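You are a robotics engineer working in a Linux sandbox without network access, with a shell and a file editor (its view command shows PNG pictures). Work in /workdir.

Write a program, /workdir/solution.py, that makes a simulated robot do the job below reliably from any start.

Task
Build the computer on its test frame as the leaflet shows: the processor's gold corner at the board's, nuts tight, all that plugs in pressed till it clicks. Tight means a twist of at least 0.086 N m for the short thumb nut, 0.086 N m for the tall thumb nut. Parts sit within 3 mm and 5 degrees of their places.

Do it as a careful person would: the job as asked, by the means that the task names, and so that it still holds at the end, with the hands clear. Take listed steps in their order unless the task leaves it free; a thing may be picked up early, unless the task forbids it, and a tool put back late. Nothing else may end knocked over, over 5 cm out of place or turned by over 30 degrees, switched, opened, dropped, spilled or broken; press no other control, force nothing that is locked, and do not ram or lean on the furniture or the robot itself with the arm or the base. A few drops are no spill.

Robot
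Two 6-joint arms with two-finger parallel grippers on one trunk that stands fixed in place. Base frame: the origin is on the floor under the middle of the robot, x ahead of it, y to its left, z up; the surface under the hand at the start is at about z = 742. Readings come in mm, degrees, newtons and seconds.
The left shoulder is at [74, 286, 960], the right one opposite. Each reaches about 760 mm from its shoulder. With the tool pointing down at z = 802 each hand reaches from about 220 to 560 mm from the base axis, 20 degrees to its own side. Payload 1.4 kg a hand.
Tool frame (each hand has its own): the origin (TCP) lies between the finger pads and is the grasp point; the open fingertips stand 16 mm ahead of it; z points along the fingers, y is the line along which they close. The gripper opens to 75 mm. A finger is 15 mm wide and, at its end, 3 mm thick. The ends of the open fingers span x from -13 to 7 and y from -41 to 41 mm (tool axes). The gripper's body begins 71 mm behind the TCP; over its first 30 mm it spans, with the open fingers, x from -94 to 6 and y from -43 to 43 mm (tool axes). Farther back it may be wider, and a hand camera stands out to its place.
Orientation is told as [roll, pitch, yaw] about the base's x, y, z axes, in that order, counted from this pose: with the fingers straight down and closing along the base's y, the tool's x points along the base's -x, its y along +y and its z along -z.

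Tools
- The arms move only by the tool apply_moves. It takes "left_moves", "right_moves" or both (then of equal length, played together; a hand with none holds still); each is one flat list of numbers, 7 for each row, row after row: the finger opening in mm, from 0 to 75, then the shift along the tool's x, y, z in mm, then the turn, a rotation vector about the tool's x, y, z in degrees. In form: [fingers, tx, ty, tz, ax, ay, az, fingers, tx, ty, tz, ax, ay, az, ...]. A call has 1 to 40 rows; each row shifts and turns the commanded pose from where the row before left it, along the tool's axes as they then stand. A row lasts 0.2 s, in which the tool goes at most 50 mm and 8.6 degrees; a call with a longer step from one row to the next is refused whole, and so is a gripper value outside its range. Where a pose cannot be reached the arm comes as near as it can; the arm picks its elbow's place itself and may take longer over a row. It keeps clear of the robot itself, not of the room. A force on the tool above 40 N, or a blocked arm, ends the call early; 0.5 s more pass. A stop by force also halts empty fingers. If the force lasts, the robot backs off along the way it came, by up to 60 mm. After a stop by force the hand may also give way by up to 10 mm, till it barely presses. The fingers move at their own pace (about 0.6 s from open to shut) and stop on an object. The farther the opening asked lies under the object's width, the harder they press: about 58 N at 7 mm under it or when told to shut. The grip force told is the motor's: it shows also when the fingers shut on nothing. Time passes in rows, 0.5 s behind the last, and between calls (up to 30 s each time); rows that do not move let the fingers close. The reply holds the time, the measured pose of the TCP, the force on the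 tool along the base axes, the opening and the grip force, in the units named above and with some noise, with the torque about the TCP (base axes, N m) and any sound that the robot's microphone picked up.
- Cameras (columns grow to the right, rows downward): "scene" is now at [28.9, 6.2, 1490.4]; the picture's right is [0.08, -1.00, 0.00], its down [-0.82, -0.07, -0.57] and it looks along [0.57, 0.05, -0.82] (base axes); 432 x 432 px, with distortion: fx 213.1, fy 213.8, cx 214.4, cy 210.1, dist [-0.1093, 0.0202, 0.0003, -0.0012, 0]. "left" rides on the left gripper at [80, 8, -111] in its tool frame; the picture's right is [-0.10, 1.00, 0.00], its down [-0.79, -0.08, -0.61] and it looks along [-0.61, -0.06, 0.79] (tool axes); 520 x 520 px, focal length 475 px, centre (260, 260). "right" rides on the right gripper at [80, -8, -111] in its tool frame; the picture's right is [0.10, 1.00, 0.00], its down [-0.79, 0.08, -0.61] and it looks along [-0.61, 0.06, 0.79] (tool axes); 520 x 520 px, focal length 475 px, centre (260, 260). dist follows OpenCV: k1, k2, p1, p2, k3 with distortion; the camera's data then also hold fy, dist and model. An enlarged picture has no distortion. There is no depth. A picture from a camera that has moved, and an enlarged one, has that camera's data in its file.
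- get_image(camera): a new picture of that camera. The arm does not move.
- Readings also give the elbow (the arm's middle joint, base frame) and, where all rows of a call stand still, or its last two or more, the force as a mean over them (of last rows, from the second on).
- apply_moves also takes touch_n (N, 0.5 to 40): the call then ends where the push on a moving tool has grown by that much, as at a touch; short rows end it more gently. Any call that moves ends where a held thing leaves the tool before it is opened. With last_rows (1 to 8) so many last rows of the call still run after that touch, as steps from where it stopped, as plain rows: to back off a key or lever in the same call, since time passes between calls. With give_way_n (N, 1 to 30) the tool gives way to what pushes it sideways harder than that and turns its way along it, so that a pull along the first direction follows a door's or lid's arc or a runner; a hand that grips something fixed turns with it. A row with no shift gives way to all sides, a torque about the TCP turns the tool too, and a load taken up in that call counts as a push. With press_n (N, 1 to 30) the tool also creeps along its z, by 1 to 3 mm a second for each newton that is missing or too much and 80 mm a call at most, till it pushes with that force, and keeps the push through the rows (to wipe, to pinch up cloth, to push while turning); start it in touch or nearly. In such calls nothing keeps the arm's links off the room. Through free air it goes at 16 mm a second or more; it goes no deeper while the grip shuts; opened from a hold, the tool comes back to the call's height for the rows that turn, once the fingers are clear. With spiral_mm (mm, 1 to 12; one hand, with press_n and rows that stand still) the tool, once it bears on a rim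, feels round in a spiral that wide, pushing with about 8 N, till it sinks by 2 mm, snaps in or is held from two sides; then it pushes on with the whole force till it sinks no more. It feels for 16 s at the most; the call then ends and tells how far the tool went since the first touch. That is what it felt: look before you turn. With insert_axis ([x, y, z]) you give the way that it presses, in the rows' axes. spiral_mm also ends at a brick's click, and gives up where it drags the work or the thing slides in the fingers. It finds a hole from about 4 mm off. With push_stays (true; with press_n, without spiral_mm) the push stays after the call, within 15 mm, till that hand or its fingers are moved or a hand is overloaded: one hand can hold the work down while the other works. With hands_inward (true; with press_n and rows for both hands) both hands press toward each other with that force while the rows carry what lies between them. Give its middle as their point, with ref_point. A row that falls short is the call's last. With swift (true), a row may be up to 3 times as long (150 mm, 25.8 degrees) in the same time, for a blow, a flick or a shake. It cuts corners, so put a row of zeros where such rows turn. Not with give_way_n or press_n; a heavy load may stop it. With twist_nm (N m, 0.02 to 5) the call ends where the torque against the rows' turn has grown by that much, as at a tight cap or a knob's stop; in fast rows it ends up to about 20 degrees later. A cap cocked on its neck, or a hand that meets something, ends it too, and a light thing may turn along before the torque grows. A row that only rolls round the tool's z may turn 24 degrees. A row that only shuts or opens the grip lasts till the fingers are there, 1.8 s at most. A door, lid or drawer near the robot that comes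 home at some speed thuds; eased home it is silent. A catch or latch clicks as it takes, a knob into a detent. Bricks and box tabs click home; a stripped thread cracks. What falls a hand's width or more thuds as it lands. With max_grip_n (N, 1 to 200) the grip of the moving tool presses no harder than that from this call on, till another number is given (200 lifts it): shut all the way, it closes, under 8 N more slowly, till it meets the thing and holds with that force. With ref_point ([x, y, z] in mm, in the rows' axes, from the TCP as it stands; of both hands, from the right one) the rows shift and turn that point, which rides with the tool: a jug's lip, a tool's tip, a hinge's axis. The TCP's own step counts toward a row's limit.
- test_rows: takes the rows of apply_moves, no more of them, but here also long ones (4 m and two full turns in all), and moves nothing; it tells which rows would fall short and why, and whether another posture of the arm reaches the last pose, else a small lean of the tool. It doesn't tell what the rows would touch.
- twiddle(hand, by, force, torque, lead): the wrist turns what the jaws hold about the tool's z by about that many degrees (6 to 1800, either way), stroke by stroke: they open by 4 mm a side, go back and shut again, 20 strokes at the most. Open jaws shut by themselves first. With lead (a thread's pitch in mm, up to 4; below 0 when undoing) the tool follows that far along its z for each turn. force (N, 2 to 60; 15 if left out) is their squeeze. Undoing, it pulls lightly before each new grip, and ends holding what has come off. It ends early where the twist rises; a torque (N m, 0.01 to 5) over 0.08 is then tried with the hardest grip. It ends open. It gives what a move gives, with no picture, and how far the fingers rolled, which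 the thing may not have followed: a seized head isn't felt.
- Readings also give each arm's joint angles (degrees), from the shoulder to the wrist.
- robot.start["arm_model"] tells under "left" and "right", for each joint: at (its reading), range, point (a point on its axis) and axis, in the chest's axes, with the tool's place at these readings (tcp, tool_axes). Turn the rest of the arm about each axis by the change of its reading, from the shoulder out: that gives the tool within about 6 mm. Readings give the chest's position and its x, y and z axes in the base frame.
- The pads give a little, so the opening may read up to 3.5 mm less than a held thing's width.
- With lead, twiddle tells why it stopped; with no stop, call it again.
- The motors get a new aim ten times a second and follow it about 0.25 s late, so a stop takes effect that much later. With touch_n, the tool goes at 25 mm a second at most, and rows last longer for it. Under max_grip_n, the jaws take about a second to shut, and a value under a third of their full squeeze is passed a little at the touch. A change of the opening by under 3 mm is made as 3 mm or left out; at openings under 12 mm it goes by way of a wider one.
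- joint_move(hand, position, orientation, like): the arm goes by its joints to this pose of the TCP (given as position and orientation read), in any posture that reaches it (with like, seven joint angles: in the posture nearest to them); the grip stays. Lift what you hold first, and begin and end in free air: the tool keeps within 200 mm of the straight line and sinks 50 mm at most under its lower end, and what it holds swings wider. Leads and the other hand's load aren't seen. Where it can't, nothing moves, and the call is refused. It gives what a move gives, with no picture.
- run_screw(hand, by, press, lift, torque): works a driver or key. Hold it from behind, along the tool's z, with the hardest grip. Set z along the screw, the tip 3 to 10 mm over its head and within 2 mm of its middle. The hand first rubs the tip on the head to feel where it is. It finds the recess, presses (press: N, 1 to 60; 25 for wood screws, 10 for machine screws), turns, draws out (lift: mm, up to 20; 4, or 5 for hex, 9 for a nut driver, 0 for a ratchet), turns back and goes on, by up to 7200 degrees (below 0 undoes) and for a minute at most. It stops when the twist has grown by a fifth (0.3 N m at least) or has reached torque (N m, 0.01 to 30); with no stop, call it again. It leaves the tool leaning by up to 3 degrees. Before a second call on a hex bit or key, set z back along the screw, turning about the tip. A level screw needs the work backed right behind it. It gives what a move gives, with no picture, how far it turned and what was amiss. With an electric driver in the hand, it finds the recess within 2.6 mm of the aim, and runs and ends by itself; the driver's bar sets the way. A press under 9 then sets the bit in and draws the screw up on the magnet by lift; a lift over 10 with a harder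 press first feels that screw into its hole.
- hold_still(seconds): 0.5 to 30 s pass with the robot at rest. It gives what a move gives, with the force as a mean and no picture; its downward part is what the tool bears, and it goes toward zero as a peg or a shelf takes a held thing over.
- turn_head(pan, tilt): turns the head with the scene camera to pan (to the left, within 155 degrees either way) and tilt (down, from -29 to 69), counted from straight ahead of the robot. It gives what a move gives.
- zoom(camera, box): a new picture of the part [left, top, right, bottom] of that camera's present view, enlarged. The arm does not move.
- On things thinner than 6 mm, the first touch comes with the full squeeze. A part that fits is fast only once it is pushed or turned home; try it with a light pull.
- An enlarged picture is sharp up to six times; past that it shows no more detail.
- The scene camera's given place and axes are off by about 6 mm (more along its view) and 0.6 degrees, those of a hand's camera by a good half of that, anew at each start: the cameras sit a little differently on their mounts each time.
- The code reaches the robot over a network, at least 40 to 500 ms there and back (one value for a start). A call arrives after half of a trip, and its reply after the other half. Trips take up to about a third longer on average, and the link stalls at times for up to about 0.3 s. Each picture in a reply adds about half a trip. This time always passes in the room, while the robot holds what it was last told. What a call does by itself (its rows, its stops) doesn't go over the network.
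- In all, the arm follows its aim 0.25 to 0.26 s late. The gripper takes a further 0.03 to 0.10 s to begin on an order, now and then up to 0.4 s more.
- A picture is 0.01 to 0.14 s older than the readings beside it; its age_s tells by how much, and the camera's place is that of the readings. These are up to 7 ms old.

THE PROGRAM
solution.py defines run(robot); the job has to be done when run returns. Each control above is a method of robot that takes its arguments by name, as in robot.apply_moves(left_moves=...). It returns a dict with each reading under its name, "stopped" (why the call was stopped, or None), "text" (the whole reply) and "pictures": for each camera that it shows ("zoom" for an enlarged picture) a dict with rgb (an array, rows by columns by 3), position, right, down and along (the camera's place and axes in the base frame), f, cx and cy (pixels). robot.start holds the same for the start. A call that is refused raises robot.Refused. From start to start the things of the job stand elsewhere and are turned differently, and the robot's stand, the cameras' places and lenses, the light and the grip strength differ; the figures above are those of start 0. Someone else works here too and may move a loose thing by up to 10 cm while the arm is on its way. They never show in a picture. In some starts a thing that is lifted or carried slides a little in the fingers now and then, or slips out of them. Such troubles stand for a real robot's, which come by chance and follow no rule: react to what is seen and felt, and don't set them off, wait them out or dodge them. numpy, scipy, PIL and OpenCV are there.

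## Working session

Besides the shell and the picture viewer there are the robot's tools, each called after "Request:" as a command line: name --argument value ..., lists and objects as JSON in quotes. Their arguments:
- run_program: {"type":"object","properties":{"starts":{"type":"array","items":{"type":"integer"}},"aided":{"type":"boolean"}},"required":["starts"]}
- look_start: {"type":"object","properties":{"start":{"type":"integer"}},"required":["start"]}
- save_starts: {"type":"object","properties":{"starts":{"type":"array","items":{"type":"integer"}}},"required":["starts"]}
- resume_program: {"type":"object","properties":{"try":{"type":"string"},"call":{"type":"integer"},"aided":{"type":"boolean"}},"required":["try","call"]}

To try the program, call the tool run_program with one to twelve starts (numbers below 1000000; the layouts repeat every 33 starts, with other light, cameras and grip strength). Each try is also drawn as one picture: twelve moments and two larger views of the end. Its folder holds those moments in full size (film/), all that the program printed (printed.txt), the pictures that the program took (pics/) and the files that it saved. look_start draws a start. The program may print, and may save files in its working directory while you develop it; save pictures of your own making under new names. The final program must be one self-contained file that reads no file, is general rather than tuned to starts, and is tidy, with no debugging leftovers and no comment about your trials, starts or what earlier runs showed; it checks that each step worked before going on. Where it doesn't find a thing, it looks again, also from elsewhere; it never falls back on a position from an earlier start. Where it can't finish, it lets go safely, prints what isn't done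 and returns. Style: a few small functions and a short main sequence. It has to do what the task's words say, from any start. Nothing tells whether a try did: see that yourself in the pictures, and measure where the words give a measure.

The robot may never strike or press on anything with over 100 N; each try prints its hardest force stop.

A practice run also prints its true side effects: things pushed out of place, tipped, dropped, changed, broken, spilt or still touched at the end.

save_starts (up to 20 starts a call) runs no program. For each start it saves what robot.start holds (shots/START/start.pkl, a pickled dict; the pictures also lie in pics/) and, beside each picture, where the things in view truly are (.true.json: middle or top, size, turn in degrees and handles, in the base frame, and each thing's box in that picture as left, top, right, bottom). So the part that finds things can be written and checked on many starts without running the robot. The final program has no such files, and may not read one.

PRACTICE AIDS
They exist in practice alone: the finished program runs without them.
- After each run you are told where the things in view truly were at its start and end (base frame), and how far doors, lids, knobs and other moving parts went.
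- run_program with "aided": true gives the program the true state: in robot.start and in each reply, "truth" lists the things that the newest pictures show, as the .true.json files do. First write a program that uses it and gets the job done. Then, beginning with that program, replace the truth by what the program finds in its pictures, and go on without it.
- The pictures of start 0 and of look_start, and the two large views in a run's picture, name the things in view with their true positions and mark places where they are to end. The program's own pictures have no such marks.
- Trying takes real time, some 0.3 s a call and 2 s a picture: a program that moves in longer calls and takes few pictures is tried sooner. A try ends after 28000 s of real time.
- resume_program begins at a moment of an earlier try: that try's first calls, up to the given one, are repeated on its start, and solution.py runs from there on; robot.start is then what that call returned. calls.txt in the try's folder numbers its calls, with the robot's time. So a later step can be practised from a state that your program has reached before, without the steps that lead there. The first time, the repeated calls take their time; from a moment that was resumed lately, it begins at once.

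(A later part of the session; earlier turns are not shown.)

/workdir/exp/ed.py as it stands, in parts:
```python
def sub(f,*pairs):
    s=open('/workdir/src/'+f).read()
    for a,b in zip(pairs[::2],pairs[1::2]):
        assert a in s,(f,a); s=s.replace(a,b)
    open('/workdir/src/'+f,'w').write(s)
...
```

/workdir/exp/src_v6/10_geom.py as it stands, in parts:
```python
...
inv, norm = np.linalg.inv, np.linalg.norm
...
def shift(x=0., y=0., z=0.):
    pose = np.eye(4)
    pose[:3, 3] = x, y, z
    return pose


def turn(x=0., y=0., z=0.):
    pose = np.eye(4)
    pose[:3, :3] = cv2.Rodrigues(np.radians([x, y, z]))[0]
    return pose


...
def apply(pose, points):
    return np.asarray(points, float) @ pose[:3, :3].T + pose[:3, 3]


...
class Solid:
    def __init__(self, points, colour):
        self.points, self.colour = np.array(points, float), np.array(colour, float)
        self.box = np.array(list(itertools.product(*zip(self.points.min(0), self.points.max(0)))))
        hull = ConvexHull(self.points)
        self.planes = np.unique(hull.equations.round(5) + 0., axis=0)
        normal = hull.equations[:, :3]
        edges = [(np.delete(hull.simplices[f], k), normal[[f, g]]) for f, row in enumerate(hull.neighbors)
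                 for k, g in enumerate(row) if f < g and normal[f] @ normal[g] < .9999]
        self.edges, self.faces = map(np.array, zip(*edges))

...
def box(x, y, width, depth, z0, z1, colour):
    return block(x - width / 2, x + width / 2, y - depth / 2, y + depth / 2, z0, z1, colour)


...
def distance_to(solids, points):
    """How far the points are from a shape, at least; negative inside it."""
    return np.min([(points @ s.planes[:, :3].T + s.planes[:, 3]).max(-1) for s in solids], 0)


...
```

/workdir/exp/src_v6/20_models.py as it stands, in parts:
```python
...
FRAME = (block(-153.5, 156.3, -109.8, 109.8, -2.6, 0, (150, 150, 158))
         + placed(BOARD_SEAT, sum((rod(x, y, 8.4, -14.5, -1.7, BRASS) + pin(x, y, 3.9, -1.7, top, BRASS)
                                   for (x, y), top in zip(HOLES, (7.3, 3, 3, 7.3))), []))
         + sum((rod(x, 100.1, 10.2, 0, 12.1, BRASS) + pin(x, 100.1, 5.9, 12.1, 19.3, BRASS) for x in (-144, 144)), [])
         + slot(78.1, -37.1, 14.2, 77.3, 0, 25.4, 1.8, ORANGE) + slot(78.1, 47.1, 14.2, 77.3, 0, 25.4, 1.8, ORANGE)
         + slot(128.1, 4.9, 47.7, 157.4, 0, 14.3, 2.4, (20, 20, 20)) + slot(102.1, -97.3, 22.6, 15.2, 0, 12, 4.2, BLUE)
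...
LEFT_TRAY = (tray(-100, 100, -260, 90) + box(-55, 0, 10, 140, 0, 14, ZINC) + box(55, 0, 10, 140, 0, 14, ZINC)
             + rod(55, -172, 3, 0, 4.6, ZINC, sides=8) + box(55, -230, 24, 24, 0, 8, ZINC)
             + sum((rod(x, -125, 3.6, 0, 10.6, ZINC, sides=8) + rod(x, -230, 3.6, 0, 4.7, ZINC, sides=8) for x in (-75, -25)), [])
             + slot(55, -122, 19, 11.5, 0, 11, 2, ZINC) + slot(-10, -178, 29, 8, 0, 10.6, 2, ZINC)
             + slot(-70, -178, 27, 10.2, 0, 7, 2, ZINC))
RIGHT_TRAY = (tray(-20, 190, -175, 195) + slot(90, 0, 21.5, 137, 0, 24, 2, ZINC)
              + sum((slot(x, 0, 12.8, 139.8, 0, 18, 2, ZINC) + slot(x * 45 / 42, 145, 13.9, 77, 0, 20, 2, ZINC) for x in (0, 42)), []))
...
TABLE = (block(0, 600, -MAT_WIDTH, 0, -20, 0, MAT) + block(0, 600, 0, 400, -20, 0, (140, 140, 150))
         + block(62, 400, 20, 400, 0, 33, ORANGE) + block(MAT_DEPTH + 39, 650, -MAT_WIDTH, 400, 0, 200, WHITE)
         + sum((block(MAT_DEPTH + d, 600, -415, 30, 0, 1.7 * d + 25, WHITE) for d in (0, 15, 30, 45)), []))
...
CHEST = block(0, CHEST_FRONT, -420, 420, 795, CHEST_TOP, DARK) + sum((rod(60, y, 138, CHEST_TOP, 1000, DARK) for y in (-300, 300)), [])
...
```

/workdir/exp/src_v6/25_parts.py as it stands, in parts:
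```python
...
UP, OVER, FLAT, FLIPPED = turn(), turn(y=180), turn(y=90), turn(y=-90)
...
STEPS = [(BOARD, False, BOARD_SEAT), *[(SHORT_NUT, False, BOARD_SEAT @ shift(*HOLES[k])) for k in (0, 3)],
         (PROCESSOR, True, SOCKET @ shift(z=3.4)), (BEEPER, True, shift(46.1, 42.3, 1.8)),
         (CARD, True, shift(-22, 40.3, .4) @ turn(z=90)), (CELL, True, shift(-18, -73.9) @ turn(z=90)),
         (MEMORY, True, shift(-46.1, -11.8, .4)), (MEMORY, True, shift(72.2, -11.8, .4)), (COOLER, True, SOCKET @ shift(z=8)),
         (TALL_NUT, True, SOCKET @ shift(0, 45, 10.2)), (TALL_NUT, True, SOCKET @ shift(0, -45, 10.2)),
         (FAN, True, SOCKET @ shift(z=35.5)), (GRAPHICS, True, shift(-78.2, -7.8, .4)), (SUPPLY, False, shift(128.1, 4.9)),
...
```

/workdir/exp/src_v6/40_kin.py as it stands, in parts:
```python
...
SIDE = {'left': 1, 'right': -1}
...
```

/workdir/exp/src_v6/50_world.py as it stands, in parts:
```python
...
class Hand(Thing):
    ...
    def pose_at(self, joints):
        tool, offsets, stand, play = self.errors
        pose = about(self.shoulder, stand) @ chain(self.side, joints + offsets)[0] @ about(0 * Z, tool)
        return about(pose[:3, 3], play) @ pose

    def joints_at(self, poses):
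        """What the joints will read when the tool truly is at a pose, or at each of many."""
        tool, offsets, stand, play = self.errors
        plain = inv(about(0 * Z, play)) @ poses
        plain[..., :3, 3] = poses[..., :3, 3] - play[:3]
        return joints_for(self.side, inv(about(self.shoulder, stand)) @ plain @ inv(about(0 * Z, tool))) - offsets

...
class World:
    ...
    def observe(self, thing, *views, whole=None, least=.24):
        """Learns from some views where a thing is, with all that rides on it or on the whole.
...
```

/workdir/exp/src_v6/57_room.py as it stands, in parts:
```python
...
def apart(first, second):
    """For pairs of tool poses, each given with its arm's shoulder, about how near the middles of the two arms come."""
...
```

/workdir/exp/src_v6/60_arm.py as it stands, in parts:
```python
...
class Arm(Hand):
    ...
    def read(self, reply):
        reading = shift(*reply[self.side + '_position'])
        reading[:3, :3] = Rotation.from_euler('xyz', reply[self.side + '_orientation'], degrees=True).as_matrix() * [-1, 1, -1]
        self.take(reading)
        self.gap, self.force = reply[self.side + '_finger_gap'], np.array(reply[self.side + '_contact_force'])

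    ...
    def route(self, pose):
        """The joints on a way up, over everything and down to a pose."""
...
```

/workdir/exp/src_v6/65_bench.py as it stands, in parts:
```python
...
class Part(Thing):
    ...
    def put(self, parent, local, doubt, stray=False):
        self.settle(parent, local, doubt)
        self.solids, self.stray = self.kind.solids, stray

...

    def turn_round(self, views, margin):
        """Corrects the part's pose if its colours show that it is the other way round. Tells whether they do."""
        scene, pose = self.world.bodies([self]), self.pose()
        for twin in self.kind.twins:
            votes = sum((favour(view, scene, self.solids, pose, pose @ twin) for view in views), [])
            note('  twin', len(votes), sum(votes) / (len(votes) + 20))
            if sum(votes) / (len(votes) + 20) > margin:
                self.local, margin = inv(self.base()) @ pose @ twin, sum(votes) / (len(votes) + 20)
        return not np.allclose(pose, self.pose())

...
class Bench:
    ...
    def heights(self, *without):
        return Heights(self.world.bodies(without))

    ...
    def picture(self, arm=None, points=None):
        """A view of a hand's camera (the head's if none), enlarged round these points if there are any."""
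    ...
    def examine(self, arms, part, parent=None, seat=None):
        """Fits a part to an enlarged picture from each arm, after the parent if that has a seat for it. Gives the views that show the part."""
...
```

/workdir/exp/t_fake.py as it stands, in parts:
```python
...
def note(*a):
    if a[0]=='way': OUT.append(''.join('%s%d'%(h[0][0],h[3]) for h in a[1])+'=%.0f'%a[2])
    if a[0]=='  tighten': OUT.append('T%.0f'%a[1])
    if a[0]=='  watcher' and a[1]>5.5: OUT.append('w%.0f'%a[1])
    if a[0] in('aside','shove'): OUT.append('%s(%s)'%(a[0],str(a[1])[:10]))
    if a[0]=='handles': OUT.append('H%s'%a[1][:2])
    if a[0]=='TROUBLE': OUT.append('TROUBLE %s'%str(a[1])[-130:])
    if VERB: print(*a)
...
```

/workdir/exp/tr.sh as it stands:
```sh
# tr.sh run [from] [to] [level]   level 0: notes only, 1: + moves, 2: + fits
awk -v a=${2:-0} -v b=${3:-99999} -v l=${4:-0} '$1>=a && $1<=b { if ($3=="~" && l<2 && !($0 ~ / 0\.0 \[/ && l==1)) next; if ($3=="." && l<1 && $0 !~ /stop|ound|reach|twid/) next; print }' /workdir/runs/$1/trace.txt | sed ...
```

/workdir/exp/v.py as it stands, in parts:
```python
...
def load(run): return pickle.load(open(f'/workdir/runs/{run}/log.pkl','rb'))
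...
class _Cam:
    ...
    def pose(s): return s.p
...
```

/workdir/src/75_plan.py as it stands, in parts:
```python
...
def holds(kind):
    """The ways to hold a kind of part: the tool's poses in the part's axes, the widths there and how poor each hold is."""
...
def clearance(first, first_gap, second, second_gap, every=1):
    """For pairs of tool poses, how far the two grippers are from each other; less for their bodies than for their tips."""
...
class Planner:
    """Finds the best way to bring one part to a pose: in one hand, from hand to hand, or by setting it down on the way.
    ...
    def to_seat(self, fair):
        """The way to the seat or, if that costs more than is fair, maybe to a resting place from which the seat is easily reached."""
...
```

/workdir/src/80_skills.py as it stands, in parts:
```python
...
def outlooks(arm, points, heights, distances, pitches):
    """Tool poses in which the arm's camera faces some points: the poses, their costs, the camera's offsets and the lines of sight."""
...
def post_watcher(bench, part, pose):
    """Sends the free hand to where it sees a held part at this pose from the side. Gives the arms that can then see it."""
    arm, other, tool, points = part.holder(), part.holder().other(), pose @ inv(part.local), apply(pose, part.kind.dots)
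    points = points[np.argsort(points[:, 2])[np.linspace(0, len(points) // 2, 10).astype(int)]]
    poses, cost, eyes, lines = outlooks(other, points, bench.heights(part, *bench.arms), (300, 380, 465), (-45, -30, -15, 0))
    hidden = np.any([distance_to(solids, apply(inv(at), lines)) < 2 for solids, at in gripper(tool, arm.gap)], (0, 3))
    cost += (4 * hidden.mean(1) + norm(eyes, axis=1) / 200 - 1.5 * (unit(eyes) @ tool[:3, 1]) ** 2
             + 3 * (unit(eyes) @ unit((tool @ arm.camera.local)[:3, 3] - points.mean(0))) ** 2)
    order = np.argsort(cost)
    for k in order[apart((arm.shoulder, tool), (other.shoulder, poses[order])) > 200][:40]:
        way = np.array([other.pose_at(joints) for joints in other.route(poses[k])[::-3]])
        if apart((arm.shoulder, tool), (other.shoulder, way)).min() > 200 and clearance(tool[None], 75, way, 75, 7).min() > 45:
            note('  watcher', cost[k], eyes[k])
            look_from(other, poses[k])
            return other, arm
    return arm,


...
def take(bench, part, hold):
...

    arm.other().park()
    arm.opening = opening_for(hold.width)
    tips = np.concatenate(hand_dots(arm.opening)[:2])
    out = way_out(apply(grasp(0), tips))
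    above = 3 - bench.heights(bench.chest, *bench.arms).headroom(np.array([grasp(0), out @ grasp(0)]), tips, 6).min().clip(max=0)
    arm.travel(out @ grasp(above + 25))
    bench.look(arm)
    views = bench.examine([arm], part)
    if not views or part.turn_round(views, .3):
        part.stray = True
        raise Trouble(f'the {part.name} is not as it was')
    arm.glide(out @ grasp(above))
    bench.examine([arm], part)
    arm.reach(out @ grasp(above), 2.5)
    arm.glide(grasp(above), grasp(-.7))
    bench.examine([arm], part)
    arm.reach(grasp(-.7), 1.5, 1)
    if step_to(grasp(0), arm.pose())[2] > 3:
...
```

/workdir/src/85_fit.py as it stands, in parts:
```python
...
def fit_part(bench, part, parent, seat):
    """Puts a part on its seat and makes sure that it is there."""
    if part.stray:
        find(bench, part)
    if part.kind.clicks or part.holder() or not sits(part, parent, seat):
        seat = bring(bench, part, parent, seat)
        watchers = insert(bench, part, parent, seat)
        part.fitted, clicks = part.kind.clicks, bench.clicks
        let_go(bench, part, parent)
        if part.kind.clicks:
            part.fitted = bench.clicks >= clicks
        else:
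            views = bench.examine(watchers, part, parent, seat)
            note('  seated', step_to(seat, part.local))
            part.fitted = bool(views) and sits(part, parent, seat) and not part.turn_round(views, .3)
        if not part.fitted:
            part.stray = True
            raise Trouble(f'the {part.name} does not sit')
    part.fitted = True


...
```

```bash
cd /workdir; python exp/sum.py 027_start14 027_start18 027_start2 027_start9; python exp/pk.py 027_start2 18 19; python exp/pk.py 027_start14 18 19; python exp/pk.py 027_start18 18 19
```

```text
027_start14 start | 0:main@85 l.. | 1:sn@116 lr......... | 2:sn@323 lr.. | 3:proc@431 l. | 4:beep@458 lr.<snap> | 5:wire@510 l.<snap> | 6:coin@539 l.....<snap>. | 7:memo@601 r..<snap> | 8:memo@634 r.<snap> | 9:finn@665 r. | 10:tn@701 l. | 11:tn@822 lr. | 12:cool@935 r..<snap> | 13:grap@975 rllr.<snap> | 14:powe@1068 r. | 15:soli@1106 r.<snap> | 16:soli@1139 r.<snap> | 17:boot@1169 l.....<snap> | 18:aeri@1234 r..<snap> | 19:aeri@1267 r......... NOGO@1335 r......<snap> | 20:end@1387 

027_start18 start | 0:main@55 l. | 1:sn@85 l. | 2:sn@178 lr. | 3:proc@303 l.. | 4:beep@337 rl..<snap> | 5:wire@390 l.<snap> | 6:coin@421 l.<snap>. | 7:memo@461 r.<snap> | 8:memo@493 r.<snap> | 9:finn@525 r. | 10:tn@559 r. | 11:tn@653 lr.. | 12:cool@763 r REACH@771 r REACH@798 rr.<snap> | 13:grap@858 r.<snap> | 14:powe@889 r. | 15:soli@927 r....<snap> | 16:soli@965 r.<snap> | 17:boot@993 l.<snap> | 18:aeri@1016 r.<snap> | 19:aeri@1047 r...<snap> | 20:end@1084 

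027_start2 start | 0:main@54 l. | 1:sn@82 lr the short thumb nut is not as @92 lr the short thumb nut is not as @115 lr the short thumb nut is not as @148 lr the short thumb nut is not as @185 lr the short thumb nut is not as @208 | 2:sn@222 lr. | 3:proc@338 ll FORCE@382 ll. | 4:beep@428 rl......... NOGO@518 l......... NOGO@591 llr...<snapstopssofar:1,thehardestat40N> | 5:wire@673 l.<snapstopssofar:1,thehardestat40N> | 6:coin@704 l.<snapstopssofar:1,thehardestat40N>. | 7:memo@742 r.<snapstopssofar:1,thehardestat40N> | 8:memo@773 r...<snapstopssofar:1,thehardestat40N> | 9:finn@809 r. | 10:tn@845 l.. | 11:tn@936 l. | 12:cool@1031 rl stopped in row 3 (right hand):@1071 rl stopped in row 3 (right hand):@1097 rr.<snapstopssofar:3,thehardestat40N> | 13:grap@1177 rllr.<snapstopssofar:3,thehardestat40N> | 14:powe@1270 r. | 15:soli@1310 r.<snapstopssofar:3,thehardestat40N> | 16:soli@1338 r..<snapstopssofar:3,thehardestat40N> | 17:boot@1372 l.<snapstopssofar:3,thehardestat40N> | 18:aeri@1402 r.<snapstopssofar:3,thehardestat40N> | 19:aeri@1431 r......... NOGO@1477 r......<snapstopssofar:3,thehardestat40N>. | 20:end@1508 

027_start9 start | 0:main@126 l......... NOGO@187 NOPL@190 NOPL@192 NOPL@212 NOPL@213 NOPL@213 NOPL@214 NOPL@215 NOPL@233 NOPL@234 


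18 aerial: 1418(2.9,2.1,31.2|-0.1,-0.4,30.9) 1421(-1.8,0.2,11.7|-2.9,-1.8,11.9) * 1425(0.4,0.3,2.1|-1.8,-2.7,1.9) SNAP 1428(1.8,-0.0,-0.6|-1.8,-2.7,0.9) 
19 aerial: 1446(2.4,3.9,34.1|-0.7,2.6,33.9) 1448(-0.2,-1.4,16.5|-2.3,-0.7,15.9) * 1451(-3.6,0.4,5.2|-2.4,0.3,1.9) * 1453(-3.0,0.7,5.4|-2.4,0.3,1.9) * 1455(-2.7,1.0,5.5|-1.4,0.5,1.9) 1457(-2.3,0.5,10.6|-1.4,0.5,1.9) * 1462(-2.5,0.3,9.9|-1.4,0.5,6.9) * 1464(-2.0,0.6,9.9|-0.3,-0.4,6.9) * 1466(-2.5,0.5,10.6|-0.3,-0.4,6.9) 1468(-2.8,0.5,10.7|0.7,-0.2,6.9) * 1473(5.9,-4.3,4.5|7.3,-4.3,0.9) * 1475(5.2,-0.5,4.5|5.8,-0.5,0.9) * 1477(4.8,-1.9,4.2|5.8,-0.5,0.9) 1482(2.2,-0.4,26.5|4.8,-0.7,22.9) 1484(-0.6,1.5,11.9|2.5,1.0,7.9) * 1488(1.7,0.4,11.3|3.7,0.2,7.9) * 1490(0.3,2.0,11.3|2.5,1.0,7.9) * 1492(1.3,1.4,11.3|2.5,1.0,7.9) 1494(-1.8,0.7,14.3|3.5,1.2,7.9) * 1496(1.2,-1.1,10.9|3.0,-1.9,7.9) * 1498(0.9,-0.7,11.2|3.0,-1.9,7.9) * 1500(-3.1,0.3,10.0|-0.3,-0.4,6.9) 1502(-2.6,0.2,11.4|-0.3,-0.4,6.9) SNAP * 1503(-3.5,1.9,3.9|-0.3,-0.4,0.9) 
19 aerial:

18 aerial: 1252(2.7,1.4,25.4|1.7,1.7,25.9) 1255(1.5,0.0,10.8|1.8,0.7,10.9) * 1258(-2.1,-1.9,7.2|-1.2,-0.4,7.9) * 1261(0.4,0.6,1.7|0.7,1.7,1.9) SNAP 1264(2.6,2.6,-5.4|0.7,1.7,0.9) 
19 aerial: 1283(7.2,8.2,23.7|4.6,10.9,25.9) 1285(-0.1,0.0,11.0|0.1,-3.3,13.9) * 1287(-0.4,-1.3,5.1|0.2,-5.3,7.9) * 1289(0.7,-0.5,5.4|1.1,-4.2,7.9) 1296(0.2,0.9,4.9|0.1,-2.3,7.9) * 1298(-1.3,0.8,4.7|0.1,-2.3,7.9) 1302(18.5,30.0,-21.1|16.3,19.3,-19.1) 1304(0.2,-0.7,11.8|1.1,-3.2,13.9) * 1307(-0.1,0.4,5.4|0.1,-3.3,7.9) 1313(0.5,3.9,5.2|-0.1,0.7,7.9) * 1315(3.8,0.7,5.1|-0.1,0.7,7.9) * 1317(-0.5,-0.5,5.2|0.1,-4.3,7.9) 1324(-1.3,0.7,4.2|-2.0,-1.3,7.9) 1326(1.5,-0.1,8.6|-2.0,-1.3,7.9) * 1328(0.1,0.9,4.3|1.1,-4.2,7.9) 1331(10.0,16.4,-9.7|8.7,7.0,-7.1) * 1333(0.3,1.5,5.4|0.1,-2.3,7.9) * 1335(-2.7,-0.3,5.1|0.1,-2.3,7.9) 1340(-1.0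,-0.7,26.1|-0.9,-4.3,28.9) 1342(0.1,0.8,10.3|0.1,-3.3,12.9) * 1344(0.2,-0.3,5.3|0.1,-4.3,7.9) 1350(0.1,0.5,4.4|-0.9,-2.3,7.9) * 1352(-1.4,0.7,4.2|-0.9,-2.3,7.9) 1355(9.1,17.9,-10.8|8.7,7.0,-8.1) * 1357(1.1,0.1,5.6|1.1,-3.2,7.9) 1364(0.2,2.4,5.4|-0.0,-0.3,7.9) 1366(3.4,1.5,8.3|-0.0,-0.3,7.9) * 1369(-0.3,0.1,5.2|0.1,-4.3,7.9) 1375(0.2,11.2,-0.1|1.9,2.8,0.9) * 1377(-2.2,-1.1,6.8|1.9,2.8,0.9) * 1379(0.2,-0.9,5.5|0.1,-4.3,6.9) SNAP 1382(1.6,3.0,-2.8|0.1,-2.3,0.9) 
19 aerial:

18 aerial: 1034(-1.4,-3.6,26.7|-0.6,-3.0,26.9) 1037(-2.0,-0.1,12.7|-0.6,-1.0,12.9) * 1041(0.4,-0.7,1.8|1.4,-1.0,1.9) SNAP 1044(2.5,-2.7,-3.2|1.5,-0.0,0.9) 
19 aerial: 1064(-0.5,-0.4,27.7|-0.4,-1.0,27.9) 1067(1.1,0.1,10.9|0.7,-0.0,11.9) * 1070(-1.4,1.4,7.0|-2.3,0.1,7.9) * 1073(-1.5,2.4,6.9|-2.3,1.1,7.9) * 1076(1.0,-0.3,1.3|-0.4,-1.0,1.9) SNAP 1079(2.0,-1.3,-2.1|-0.4,-1.0,0.9) 
19 aerial:
```

```bash
cd /workdir; W=200 bash exp/tr.sh 027_start14 1267 1290 0; W=200 bash exp/tr.sh 027_start2 1431 1452 0; ls runs/027_start14 | head -50; sed -n 1,60p exp/dev.py
```

```text
1267 t2476 STEP 19 aerial
1267 t2476 STATE 19
1267 t2476 way [('right', (11.25), array([0 , -7.9, 44.4]), 40)] 2.7 [317 -55.7 761.8]
1278 t2499 grasp off [-0.8 -0.5 -0.1 -0.1 0.3 -0]
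1283 t2509 off [7.2 8.2 23.7 -6.9 -2.9 0.3]
1285 t2513 off [-0.1 0 11 -0.2 0.2 -0.1]
1286 t2516 pecked [-0.6 -0.4 4.2 0.2 0.1 0] [0 0]
1287 t2516 off [-0.4 -1.3 5.1 0.1 0.1 0.1]
1288 t2518 pecked [-0.3 0.7 4.8 -0.2 0.1 0] [0.5 0.6]
1289 t2518 off [0.7 -0.5 5.4 -0.2 0.1 0.1]
1290 t2521 pressed 6 [-2.2 -1.1 -1.4] [-6.1 -4.4 8.7]
1431 t2932  r n4 p[265.9 -108.5 893.5] F[-1.6 -0.9 -2.3] g20.0 stops so far: 3, the hardest at 40 N
1431 t2932 STEP 19 aerial
1431 t2932 STATE 19
1431 t2932 way [('right', (9.75), array([0 , -5.2, 76.1]), 25)] 1.62 [301.3 176 761.9]
1432 t2942  l n26 p[163 516.1 1001.9] F[0 -1.9 -1.9] g74.8 stops so far: 3, the hardest at 40 N
1433 t2948  r n25 p[528.9 -352.5 890.5] F[-1.7 1.1 -0.7] g20.0 stops so far: 3, the hardest at 40 N
1436 t2950  r n1 p[530.3 -350.9 876.1] F[5.3 -0.1 1.4] g20.0 stops so far: 3, the hardest at 40 N
1438 t2952  r n5 p[529.5 -349.3 824.1] F[-3.8 0.7 1.3] g20.0 stops so far: 3, the hardest at 40 N
1440 t2954  r n1 p[531 -348.5 823.4] F[-5.7 0.9 1] g20.0 stops so far: 3, the hardest at 40 N
1441 t2955  r n1 p[530.8 -351.3 823.5] F[-2.7 1.5 0.5] g20.0 stops so far: 3, the hardest at 40 N
1441 t2955 grasp off [-0.2 -0.7 -1 -0.2 0 -0.1]
1442 t2956  r n1 p[530.8 -350.9 823.6] F[-1.9 0.1 -0.1] g8.4 stops so far: 3, the hardest at 40 N
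1443 t2958  r n4 p[532 -351.8 868.9] F[-0.7 -0.4 -1.1] g8.4 stops so far: 3, the hardest at 40 N
1444 t2965  r n32 p[296.9 173.6 871.8] F[1 -0.6 -0.4] g8.4 stops so far: 3, the hardest at 40 N
1446 t2965 off [2.4 3.9 34.1 1.5 -0.9 -0.1]
1447 t2968  r n2 p[301 171.2 852.5] F[-4 -9.2 0.3] g8.4 stops so far: 3, the hardest at 40 N
1448 t2968 off [-0.2 -1.4 16.5 -0.4 -0.2 0.1]
1449 t2969  r n1 p[298.7 172.4 847] F[-1.3 -4.3 -0.1] g8.4 stops so far: 3, the hardest at 40 N
1450 t2971  r n6 p[300.6 170.7 839] F[1.1 0.9 2.3] g8.4 stops so far: 3, the hardest at 40 N
1450 t2971 pecked [-1.5 -1.1 1.8 -0.1 0.5 0.1] [0 0]
1451 t2971 off [-3.6 0.4 5.2 0 1.3 0.1]
1452 t2974  r n6 p[298.8 171.8 838.9] F[0.8 0.1 4.1] g8.4 stops so far: 3, the hardest at 40 N
1452 t2974 pecked [-2.5 1.5 4.8 0 0.8 -0.3] [1.9 -0.2]
calls.txt
film
film.png
pics
printed.txt
seen.pkl
solution.py
state_0.pkl
state_1.pkl
state_10.pkl
state_11.pkl
state_12.pkl
state_13.pkl
state_14.pkl
state_15.pkl
state_16.pkl
state_17.pkl
state_18.pkl
state_19.pkl
state_2.pkl
state_3.pkl
state_4.pkl
state_5.pkl
state_6.pkl
state_7.pkl
state_8.pkl
state_9.pkl
state_s.pkl
trace.txt


# ================= development shim (not part of the final program)
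import pickle, time, traceback, base64, zlib, io, sys
np.set_printoptions(precision=1, suppress=True, linewidth=250)
class DEV: calls=0; seen=[]; trace=open('trace.txt','w'); now=0; truth={}; bench=None
def note(*a):
    print('%d t%.0f'%(DEV.calls,DEV.now),*[round(x,2) if isinstance(x,float) else x for x in a],file=DEV.trace,flush=True)
_call=Bench.call
def _logged(self,name,**k):
    DEV.calls+=1; r=_call(self,name,**k); DEV.now=r.get('time_s',DEV.now)
    if 'left_position' in r:
        extra=[l for l in r['text'].split('\n') if l and not l.startswith(('time_s','left_','right_','chest','head'))]
        arms=[a for a in self.arms if a.side+'_moves' in k or k.get('hand')==a.side]
        note('   .',name[:5],*['%s n%d p%s F%s g%.1f d%s'%(a.side[0],len(k.get(a.side+'_moves',[]))//7,a.place(),a.force,a.gap,a.aim-a.joints) if 0 else '%s n%d p%s F%s g%.1f'%(a.side[0],len(k.get(a.side+'_moves',[]))//7,a.place(),a.force,a.gap) for a in arms],*extra)
    for t in r.get('truth') or []: DEV.truth.setdefault(t['name'],[]).append((DEV.calls,t))
    return r
Bench.call=_logged
_picture=Bench.picture
def _pic(self,*a,**k):
    v=_picture(self,*a,**k); v.call=DEV.calls; return v
Bench.picture=_pic
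_observe=World.observe
def _obs(self,thing,*views,**k):
    camera=views[0].camera; before=inv(camera.pose())@thing.pose(); t=time.time(); s=_observe(self,thing,*views,**k)
    note('   ~',getattr(views[0],'call',0),thing.name,*['-' if a is None else '%.2f%s'%(m,'' if a else '!') for a,m in zip(s,self.merits)],step_to(camera.pose()@before,thing.pose()),'%.1fs'%(time.time()-t))
    for v,a,m in zip(views,s,self.merits):
        DEV.seen.append(dict(call=getattr(v,'call',0),name=thing.name,support=a and m,camera=v.camera.pose(),poses=[(t.name,t.pose()) for t in self.things if t.solids],hands=[(t.pose(),t.gap) for t in self.things if isinstance(t,Hand)],pose=thing.pose()))
    return s
World.observe=_obs
def save_state(bench,tag):
    th=bench.world.things; ix={id(t):i for i,t in enumerate(th)}
    st=dict(calls=DEV.calls,doubt=bench.world.doubt,lenses={n:{k:v for k,v in l.items() if k!='rgb'} for n,l in bench.lenses.items()},
        things=[{k:(('T',ix[id(v)]) if isinstance(v,Thing) else v) for k,v in vars(t).items() if k not in('world','bench','kind','solids','states')}|{'has':bool(t.solids)} for t in th],
        extra={k:v for k,v in vars(bench).items() if isinstance(v,(int,float,str,bool))})
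    pickle.dump(st,open('state_%s.pkl'%tag,'wb')); note('STATE',tag)
def restore_state(robot,st):
    robot.start.setdefault('pictures',{}); bench=Bench(robot); th=bench.world.things; bench.lenses=st['lenses']; bench.world.doubt=st['doubt'].copy(); DEV.calls=st['calls']; vars(bench).update(st['extra'])
    shapes={'table':TABLE,'frame':FRAME,'left tray':LEFT_TRAY,'right tray':RIGHT_TRAY,'chest':CHEST}
    for t,d in zip(th,st['things']):
        for k,v in d.items():
            if k=='has': t.solids=(t.kind.solids if isinstance(t,Part) else shapes[t.name]) if v else None
            else: setattr(t,k,th[v[1]] if isinstance(v,tuple) and v[0]=='T' else v)
    return bench
def finish():
    pickle.dump(dict(seen=DEV.seen,truth=DEV.truth),open('seen.pkl','wb'))
```

```bash
cd /workdir; cat exp/v.py; cat exp/fake.py | head -40; cat exp/build.py
```

```text
# offline helpers on top of the src files
import sys,pickle,glob,time,json,os
sys.path.insert(0,'/workdir/exp')
for _f in sorted(glob.glob('/workdir/src/[1-8]*.py')): exec(compile(open(_f).read(),_f,'exec'))
np.set_printoptions(precision=2,suppress=True,linewidth=200)
def load(run): return pickle.load(open(f'/workdir/runs/{run}/log.pkl','rb'))
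def start(s): return pickle.load(open(f'/workdir/shots/{s}/start.pkl','rb'))
def pose_rpy(p,o):
    M=shift(*p); M[:3,:3]=Rotation.from_euler('xyz',o,degrees=True).as_matrix()@np.diag([-1.,1,-1]); return M
def logviews(run):
    out=[]
    for i,e in enumerate(load(run)):
        if e['name'] in('get_image','zoom') and e['args']['camera']!='scene':
            v=View(list(e['r']['pictures'].values())[0]); v.side=e['args']['camera']; s=e['state']; v.raw=list(e['r']['pictures'].values())[0]['rgb']
            v.gap=s[v.side+'_finger_gap']; v.q=np.array(s[v.side+'_joint angles'])[[0,1,3,4,5,6]]; v.i=i; v.zoomed=e['name']=='zoom'; v.run=run
            v.key=(run,out[-1].key[1] if v.zoomed else i); out.append(v)
    return out
def synth(v,scene,step=1):
    u=np.stack(np.meshgrid(np.arange(0,v.size[0],step),np.arange(0,v.size[1],step)),-1).astype(float)
    return cast(v,scene,u.reshape(-1,2))[2].reshape(u.shape[0],-1,3).clip(0,255).astype(np.uint8)
def draw(v,bodies,others=(),k=2,flip=True,crop=None,gamma=.75,spacing=4,size=None):
    im=getattr(v,'raw',v.rgb); im=(255*(np.float32(im)/255)**gamma).astype(np.uint8)[...,::-1]
    p=v.project(outline(v,bodies,others,spacing)[0])[0] if bodies else np.zeros((0,2))
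    x0,y0,w=0,0,int(v.size[0])
    if crop is not None:
        c,w=crop; x0,y0=[int(np.clip(a-w/2,0,n-w)) for a,n in zip(c,v.size)]
    if size: k=size/w
    im=np.ascontiguousarray(im[y0:y0+w,x0:x0+w]); im=cv2.resize(im,(int(round(im.shape[1]*k)),int(round(im.shape[0]*k))),interpolation=cv2.INTER_CUBIC)
    for q in (p-[x0,y0]+.5)*k-.5: cv2.circle(im,tuple(int(a*16) for a in q),12,(255,0,255),-1,cv2.LINE_AA,4)
    return np.ascontiguousarray(im[::-1,::-1]) if flip else im
def sheet(ims,cols,path='/tmp/m.png'):
    ims=list(ims)
    while len(ims)%cols: ims.append(ims[0]*0)
    cv2.imwrite(path,np.vstack([np.hstack(ims[i:i+cols]) for i in range(0,len(ims),cols)]))
class Light:
    def __init__(s,points,colour): s.points=np.array(points,float); s.colour=colour
    def moved(s,pose): return Light(apply(pose,s.points),s.colour)
def light(build,*a):
    global Solid
    keep,Solid=Solid,Light
    try: return build(*a)
    finally: Solid=keep
def adjust(build,P,sig,views,bodies_of,group_of,group_pose,group_sig,reaches=(6,4,3,3),others_of=lambda v:[],spacing=5):
    """build(P)->dict name->solids; bodies_of(v)->[(name,pose)] in the group frame; v.pose = group_pose[g] @ v.base"""
    names=[k for k in P if sig(k)>0]; P0=dict(P); P=dict(P); G=sorted(set(map(group_of,views))); n=len(names); tot={g:np.zeros(6) for g in G}
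    for reach in reaches:
        M=build(P); pts={k:np.concatenate([s.points for s in m]) for k,m in M.items()}
        D={k:np.zeros(p.shape+(n,)) for k,p in pts.items()}; E={}
        for j,nm in enumerate(names):
            for k,m in light(build,{**P,nm:P[nm]+.01}).items(): D[k][...,j]=(np.concatenate([s.points for s in m])-pts[k])/.01
        for k,m in M.items(): E[k]=np.concatenate([s.edges+o for s,o in zip(m,np.cumsum([0]+[len(s.points) for s in m]))])
        data=[]
        for v in views:
            g=group_of(v); v.pose=group_pose[g]@v.base; bl=bodies_of(v)
            for bi,(k,pose) in enumerate(bl):
                p,nr,col,kn,_=outline(v,[(M[k],pose)],[(M[a],b) for j,(a,b) in enumerate(bl) if j!=bi]+others_of(v),spacing)
                if len(p)<3: continue
                l=apply(inv(pose),p); A,B=pts[k][E[k][:,0]],pts[k][E[k][:,1]]; d=B-A
                t=(((l[:,None]-A)*d).sum(2)/(d*d).sum(1)).clip(0,1); e=norm(A+t[...,None]*d-l[:,None],axis=2).argmin(1); t=t[np.arange(len(e)),e][:,None,None]
                dp=(1-t)*D[k][E[k][e,0]]+t*D[k][E[k][e,1]]
                s=slopes(v,p,nr,v.pose[:3,3]); off,q=edge_evidence(v,v.project(p)[0],nr,col,kn,reach)
                data.append((G.index(g),np.c_[np.einsum('ni,nij->nj',s[:,:3]@pose[:3,:3],dp),-s],off,q))
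        x=np.zeros(n+6*len(G)); pr=np.r_[[1/sig(k)**2 for k in names],np.tile(1/np.square(group_sig),len(G))]; x0=np.r_[[P[k]-P0[k] for k in names],np.concatenate([tot[g] for g in G])]
        for width in np.geomspace(reach*.6,1,5):
            H=np.diag(pr); b=-pr*x0; sup=[]
            for gi,J,off,q in data:
                ix=np.r_[:n,n+6*gi:n+6*gi+6]; w=q/(1+((off-(J@x[ix])[:,None])/width)**2)**2; be=w.argmax(1); r=np.arange(len(be)); w=w[r,be]
                W=J.T*w/(width**2*max(2,len(w)/80)); H[np.ix_(ix,ix)]+=W@J; b[ix]+=W@off[r,be]; sup.append(w)
            x=np.linalg.solve(H,b)
        for j,k in enumerate(names): P[k]+=x[j]
        done=set()
        for v in views:
            g=group_of(v)
            if g in done: continue
            done.add(g); i=G.index(g); s=x[n+6*i:n+6*i+6]; group_pose[g]=about(v.pose[:3,3],s)@group_pose[g]; tot[g]+=s
        print('support %.3f'%np.concatenate(sup).mean(),end=' ')
    for v in views: v.pose=group_pose[group_of(v)]@v.base
    sd=np.sqrt(np.diag(inv(H))[:n]); print('\n'+' '.join('%s=%.2f(%.2f)'%(k,P[k],s) for k,s in zip(names,sd)))
    return P,tot
def rectify(views,M,xr,yr,s,grid=20,z=0):
    Xg,Yg=np.meshgrid(np.arange(xr[0],xr[1],1/s),np.arange(yr[1],yr[0],-1/s)); P=apply(M,np.stack([Xg,Yg,Xg*0+z],-1)); st=[]
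    for v in views:
        u,d=v.project(P); m=v.shows(u)&(d>30)&(d<450)
        if hasattr(v,'hand'):
            k=cv2.dilate((synth(v,v.hand,4)[...,0]>0).astype(np.uint8),np.ones((7,7))); m&=read_at(k,u/4)==0
        im=read_at(v.rgb,u); im[~m]=np.nan; st.append(im)
    import warnings; warnings.simplefilter('ignore'); can=np.nan_to_num(np.nanmedian(st,0)).astype(np.uint8)[...,::-1].copy()
    for x in np.arange(np.ceil(xr[0]/grid)*grid,xr[1],grid):
        cv2.putText(can,'%d'%x,(int((x-xr[0])*s)-10,12),0,.4,(0,0,255),1)
        for y in np.arange(np.ceil(yr[0]/grid)*grid,yr[1],grid): cv2.circle(can,(int(round((x-xr[0])*s)),int(round((yr[1]-y)*s))),1,(255,0,255),-1)
    for y in np.arange(np.ceil(yr[0]/grid)*grid,yr[1],grid): cv2.putText(can,'%d'%y,(0,int((yr[1]-y)*s)+4),0,.4,(0,0,255),1)
    return can
def plot(series,w=900,h=170,title=''):
    im=np.full((h,w,3),255,np.uint8); series=[np.asarray(s,float) for s in series]; lo,hi=min(s.min() for s in series),max(s.max() for s in series); n=max(map(len,series))
    for s,c in zip(series,[(200,0,0),(0,0,220),(0,150,0),(0,0,0),(200,0,200),(0,160,200)]):
        p=np.c_[40+np.arange(len(s))*(w-45)/max(n-1,1),h-8-(s-lo)/(hi-lo+1e-9)*(h-16)]; cv2.polylines(im,[np.int32(p*16)],False,c,1,cv2.LINE_AA,4)
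    cv2.putText(im,'%.1f %s'%(hi,title),(0,14),0,.45,(0,0,0),1); cv2.putText(im,'%.1f'%lo,(0,h-4),0,.45,(0,0,0),1); im[-1]=150; return im
def seen(run): return pickle.load(open(f'/workdir/runs/{run}/seen.pkl','rb'))
SHAPES={k.name:k.solids for k,_,_ in STEPS}|{'table':TABLE,'frame':FRAME,'left tray':LEFT_TRAY,'right tray':RIGHT_TRAY,'chest':CHEST}
def viewat(run,call):
    C=[int(l.split()[0]) for l in open(f'/workdir/runs/{run}/calls.txt') if l.split()[-1] in('zoom','get_image')]
    F=sorted(glob.glob(f'/workdir/runs/{run}/pics/*.png'),key=lambda f:int(os.path.basename(f).split('_')[0]))
    call=max(c for c in C if c<=call); f=F[C.index(call)-len(C)]; j=json.load(open(f[:-4]+'.json')); j=j.get('camera',j) if isinstance(j.get('camera'),dict) else j
    rgb=cv2.imread(f)[...,::-1]; v=View({**j,'rgb':rgb}); v.raw=rgb; return v
def shot(run,call,names=None,size=520,crop=None,marks=True):
    call=max(int(l.split()[0]) for l in open(f"/workdir/runs/{run}/calls.txt") if l.split()[-1] in("zoom","get_image") and int(l.split()[0])<=call); v=viewat(run,call); e=[e for e in seen(run)['seen'] if e['call']==call]
    if not e or not marks: return draw(v,[],size=size,crop=crop)
    e=e[-1]; v.pose=e['camera']; hands=[b for P,g in e['hands'] for b in gripper(P,g)]
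    B=[(SHAPES[n],P) for n,P in e['poses'] if n not in('table','chest') and (names is None or n in names)]; O=[(SHAPES[n],P) for n,P in e['poses'] if names is not None and n not in names]
    im=draw(v,B+(hands if names is None else []),O+(hands if names is not None else []),size=size,crop=crop,spacing=6); cv2.putText(im,str(call),(4,16),0,.55,(0,255,255),2); return im
_View=View
class _Cam:
    def __init__(s,p): s.p=p
    def pose(s): return s.p
class View(_View):
    def __init__(s,picture,camera=None):
        _View.__init__(s,picture,camera if hasattr(camera,'pose') else _Cam(camera))
        if s.pose is None: s.pose=s.told
def note(*a): pass
def truth(s):
    out={}
    for n in('scene','left','right'):
        for t in json.load(open(f'/workdir/shots/{s}/pics/000_{n}.true.json'))['things']:
            l=out.setdefault(t['name'],[])
            if not any(norm(np.array(t['centre'])-u['centre'])<3 for u in l): l.append(t)
    return out
def surveyed(s):
    R=pickle.load(open(f'/workdir/runs/006_start{s}/survey.pkl','rb')); pics=[r['pictures']['zoom'] for r in R[1:]]
    class Fake:
        start=globals()['start'](s); Refused=KeyError
        def turn_head(self,**k): return {}
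        def get_image(self,camera): return R[0]
    b=Bench(Fake()); b.face_table()
    for a in b.arms:
        a.take(shift(150,520*SIDE[a.side],1000)@turn(z=40*SIDE[a.side])@OVER); a.aim=a.joints
    def ov(): b.view=mosaic(pics,b.head); return b.view
    b.overview=ov; survey(b); return b
def laid(s):
    L=pickle.load(open(f'/workdir/exp/lay{s}.pkl','rb'))
    class Fake: start=globals()['start'](s)
    b=Bench(Fake())
    for a in b.arms:
        a.take(shift(150,520*SIDE[a.side],1000)@turn(z=40*SIDE[a.side])@OVER); a.aim=a.joints
    for t,sol,P in zip((b.table,b.frame,*b.trays),(TABLE,FRAME,LEFT_TRAY,RIGHT_TRAY),(L['table'],L['frame'],*L['trays'])): t.solids=sol; t.local=P
    for i,(p,P) in enumerate(zip(b.parts,L['parts'])):
        if i<12: p.solids=p.kind.solids
        elif P is not None: p.put(None,P,(1,)*6,stray=True)
    return b
# build.py script.py [run tag]  -> solution.py (dev build; with a saved state embedded for resume)
import sys,glob,base64,zlib,pickle
s=''.join(open(f).read() for f in sorted(glob.glob('/workdir/src/[0-9]*.py')))
if len(sys.argv)>1:
    s+=open('/workdir/exp/dev.py').read()+'\nSTATE=None\n'
    if len(sys.argv)>2:
        raw=open(f'/workdir/runs/{sys.argv[2]}/state_{sys.argv[3]}.pkl','rb').read(); print('resume at call',pickle.loads(raw)['calls'])
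        s+='STATE=pickle.loads(zlib.decompress(base64.b64decode(%r))); TAG=%r\n'%(base64.b64encode(zlib.compress(raw)).decode(),sys.argv[3])
    s+=open(sys.argv[1]).read()
compile(s,'solution.py','exec'); open('/workdir/solution.py','w').write(s)
```

```bash
cd /workdir; cat > exp/st.py <<'EOF'
# offline restore of a saved state:  b=restored(run,step)
exec(open('/workdir/exp/v.py').read())
def restored(run,step):
    st=pickle.load(open(f'/workdir/runs/{run}/state_{step}.pkl','rb'))
    class Fake: start=globals()['start'](0)
    b=Bench(Fake()); th=b.world.things; b.world.doubt=st['doubt'].copy()
    shapes={'table':TABLE,'frame':FRAME,'left tray':LEFT_TRAY,'right tray':RIGHT_TRAY,'chest':CHEST}
    for t,d in zip(th,st['things']):
        for k,v in d.items():
            if k=='has': t.solids=(t.kind.solids if isinstance(t,Part) else shapes[t.name]) if v else None
            else: setattr(t,k,th[v[1]] if isinstance(v,tuple) and v[0]=='T' else v)
    return b
def parked(b):
    for a in b.arms:
        a.joints=a.aim=a.joints_at(shift(150,520*SIDE[a.side],1000)@turn(z=40*SIDE[a.side])@OVER); a.local=a.pose_at(a.joints)
def step_of(b,i):
    kind,on,seat=STEPS[i]; return next(p for p in b.parts if p.kind is kind and not p.fitted),(b.board if on else b.frame),seat
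EOF
cat > /tmp/w.py <<'EOF'
exec(open('/workdir/exp/st.py').read())
for run in('027_start14','027_start2'):
    b=restored(run,19); parked(b); part,parent,seat=step_of(b,19)
    way=Planner(b,part,parent.pose()@seat).to_seat(10); h=way.holds[-1]; arm=h.arm
    part.put(arm,inv(h.tool),(1,)*6); arm.gap=h.width; pose=shift(z=10)@way.goal
    arm.joints=arm.joints_at(shift(z=16)@pose@h.tool); arm.local=arm.pose_at(arm.joints)
    other, tool, points = arm.other(), pose @ inv(part.local), apply(pose, part.kind.dots)
    points = points[np.argsort(points[:, 2])[np.linspace(0, len(points) // 2, 10).astype(int)]]
    poses, cost, eyes, lines = outlooks(other, points, b.heights(part, *b.arms), (300, 380, 465), (-45, -30, -15, 0))
    print(run,tool[:3,3],tool[:3,2],tool[:3,0],len(poses))
    ap=apart((arm.shoulder, tool), (other.shoulder, poses)); order=np.argsort(cost)
    print('apart>200',(ap>200).sum(),'>170',(ap>170).sum())
    for k in order[ap[order]>170][:60:4]:
        w = np.array([other.pose_at(joints) for joints in other.route(poses[k])[::-3]])
        print('%.1f'%cost[k],eyes[k].round(),'%.0f'%ap[k],'%.0f'%apart((arm.shoulder, tool), (other.shoulder, w)).min(),'%.0f'%clearance(tool[None], 75, w, 75, 7).min(), poses[k][:3,3].round())
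EOF
python /tmp/w.py
```

```text
027_start14 [318.74 -63.43 816.2 ] [-0.14  0.63 -0.77] [ 0.16 -0.75 -0.64] 144
apart>200 100 >170 131
0.3 [-169.  182.  280.] 237 237 24 [213.  49. 987.]
0.6 [-207.  126.  286.] 258 258 26 [199.  30. 988.]
0.6 [-124.  131.  233.] 171 163 4 [240.   0. 927.]
0.6 [-266.  164.  207.] 267 252 22 [150.  41. 942.]
0.6 [-208.  130.  163.] 187 182 7 [208.   8. 898.]
0.6 [-214.  227.  207.] 272 270 24 [181.  81. 942.]
0.7 [-157.  165.  187.] 201 201 10 [244.  35. 909.]
0.7 [-149.  161.  196.] 186 179 10 [227.  18. 909.]
0.7 [-341.   95.  293.] 320 308 33 [  86.   16. 1016.]
0.8 [-206.  213.  351.] 338 338 39 [ 187.   96. 1054.]
1.0 [-237.  252.  302.] 325 310 31 [ 139.  109. 1016.]
1.2 [-383.  134.  215.] 368 298 29 [ 53.  43. 962.]
1.4 [-116.  213.  286.] 259 259 23 [258.  78. 988.]
1.5 [-265.  277.  253.] 356 346 37 [130. 132. 988.]
1.7 [-111.  203.  295.] 251 245 25 [232.  63. 988.]
027_start2 [299.37 171.17 848.09] [ 0.16  0.39 -0.91] [-0.35 -0.84 -0.42] 62
apart>200 2 >170 6
1.0 [-115.  241.  134.] 182 182 5 [249. 302. 884.]
2.0 [-151.  282.  204.] 228 228 25 [204. 343. 942.]
```

```bash
cd /workdir; cp -r src exp/src_v7; cat > /tmp/e.py <<'EOF'
exec(open('/workdir/exp/ed.py').read())
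sub('10_geom.py',"""        normal = hull.equations[:, :3]
""","""        sides = np.c_[np.r_[np.eye(3), -np.eye(3)], np.r_[-self.box[-1], self.box[0]]]
        self.bounds = np.unique(np.r_[self.planes, sides.round(5) + 0.], axis=0)
        normal = hull.equations[:, :3]
""","(points @ s.planes[:, :3].T + s.planes[:, 3]).max(-1) for s in solids","(points @ s.bounds[:, :3].T + s.bounds[:, 3]).max(-1) for s in solids")
sub('80_skills.py',"""            return other, arm
    return arm,""","""            return other, arm
    note('  watcher', 99., 0)
    return arm,""",
"""    views = bench.examine([arm], part)
    if not views or part.turn_round(views, .3):
        part.stray = True""","""    view = bench.picture(arm, apply(part.pose(), part.kind.points))
    if False in bench.world.observe(part, view) or part.turn_round([view]):
        part.stray = True""")
sub('65_bench.py',"def turn_round(self, views, margin):","def turn_round(self, views, margin=.08):")
sub('85_fit.py',"not part.turn_round(views, .3)","not part.turn_round(views)")
EOF
python /tmp/e.py; python /tmp/w.py; grep -h twin runs/02[4-7]*/trace.txt | awk '{printf "%s:%s ", $4, $5} END {print ""}' | fold -w 220
```

```text
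027_start14 [318.74 -63.43 816.2 ] [-0.14  0.63 -0.77] [ 0.16 -0.75 -0.64] 144
apart>200 100 >170 131
0.3 [-169.  182.  280.] 237 237 83 [213.  49. 987.]
0.6 [-207.  126.  286.] 258 258 58 [199.  30. 988.]
0.6 [-124.  131.  233.] 171 163 13 [240.   0. 927.]
0.6 [-266.  164.  207.] 267 252 71 [150.  41. 942.]
0.6 [-208.  130.  163.] 187 182 19 [208.   8. 898.]
0.6 [-214.  227.  207.] 272 270 86 [181.  81. 942.]
0.7 [-157.  165.  187.] 201 201 26 [244.  35. 909.]
0.7 [-149.  161.  196.] 186 179 21 [227.  18. 909.]
0.7 [-341.   95.  293.] 320 308 82 [  86.   16. 1016.]
0.8 [-206.  213.  351.] 338 338 139 [ 187.   96. 1054.]
1.0 [-237.  252.  302.] 325 310 101 [ 139.  109. 1016.]
1.2 [-383.  134.  215.] 368 298 90 [ 53.  43. 962.]
1.4 [-116.  213.  286.] 259 259 68 [258.  78. 988.]
1.5 [-265.  277.  253.] 356 346 140 [130. 132. 988.]
1.7 [-111.  203.  295.] 251 245 84 [232.  63. 988.]
027_start2 [299.37 171.17 848.09] [ 0.16  0.39 -0.91] [-0.35 -0.84 -0.42] 62
apart>200 2 >170 6
1.0 [-115.  241.  134.] 182 182 16 [249. 302. 884.]
2.0 [-151.  282.  204.] 228 228 53 [204. 343. 942.]
41:-0.12 155:-0.8 240:-0.58 151:-0.74 237:-0.52 180:-0.38 212:-0.58 237:-0.79 354:-0.25 348:-0.38 362:-0.36 553:-0.34 530:-0.31 567:-0.29 363:-0.28 352:-0.36 369:-0.37 650:-0.28 627:-0.35 645:-0.29 217:-0.76 163:-0.8 0:0
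.0 120:-0.32 113:-0.7 388:-0.3 362:-0.27 380:-0.29 515:-0.34 492:-0.33 508:-0.26 112:0.27 277:-0.34 1:-0.01 0:0.0 207:-0.54 0:0.0 152:-0.52 0:0.0 347:-0.3 348:-0.39 356:-0.37 500:-0.34 485:-0.37 508:-0.39 111:-0.29 115:-
0.55 144:-0.37 143:-0.24 124:0.04 548:-0.34 531:-0.41 551:-0.37 358:-0.16 352:-0.25 366:-0.32 657:-0.24 635:-0.3 673:-0.28 123:-0.08 116:0.65 97:-0.26 97:-0.45 212:-0.51 232:-0.77 357:-0.25 350:-0.38 364:-0.36 565:-0.31 
550:-0.36 574:-0.31 212:-0.37 91:-0.62 380:-0.31 358:-0.29 375:-0.3 671:-0.36 628:-0.35 658:-0.3 107:0.11 292:-0.29 222:-0.31 214:-0.18 193:-0.04 553:-0.34 528:-0.42 548:-0.38 352:-0.15 344:-0.27 359:-0.3 576:-0.25 553:-
0.35 580:-0.32 355:-0.16 348:-0.27 363:-0.3 657:-0.24 638:-0.32 676:-0.27 132:-0.01 258:0.15 462:-0.86 395:-0.87 
```

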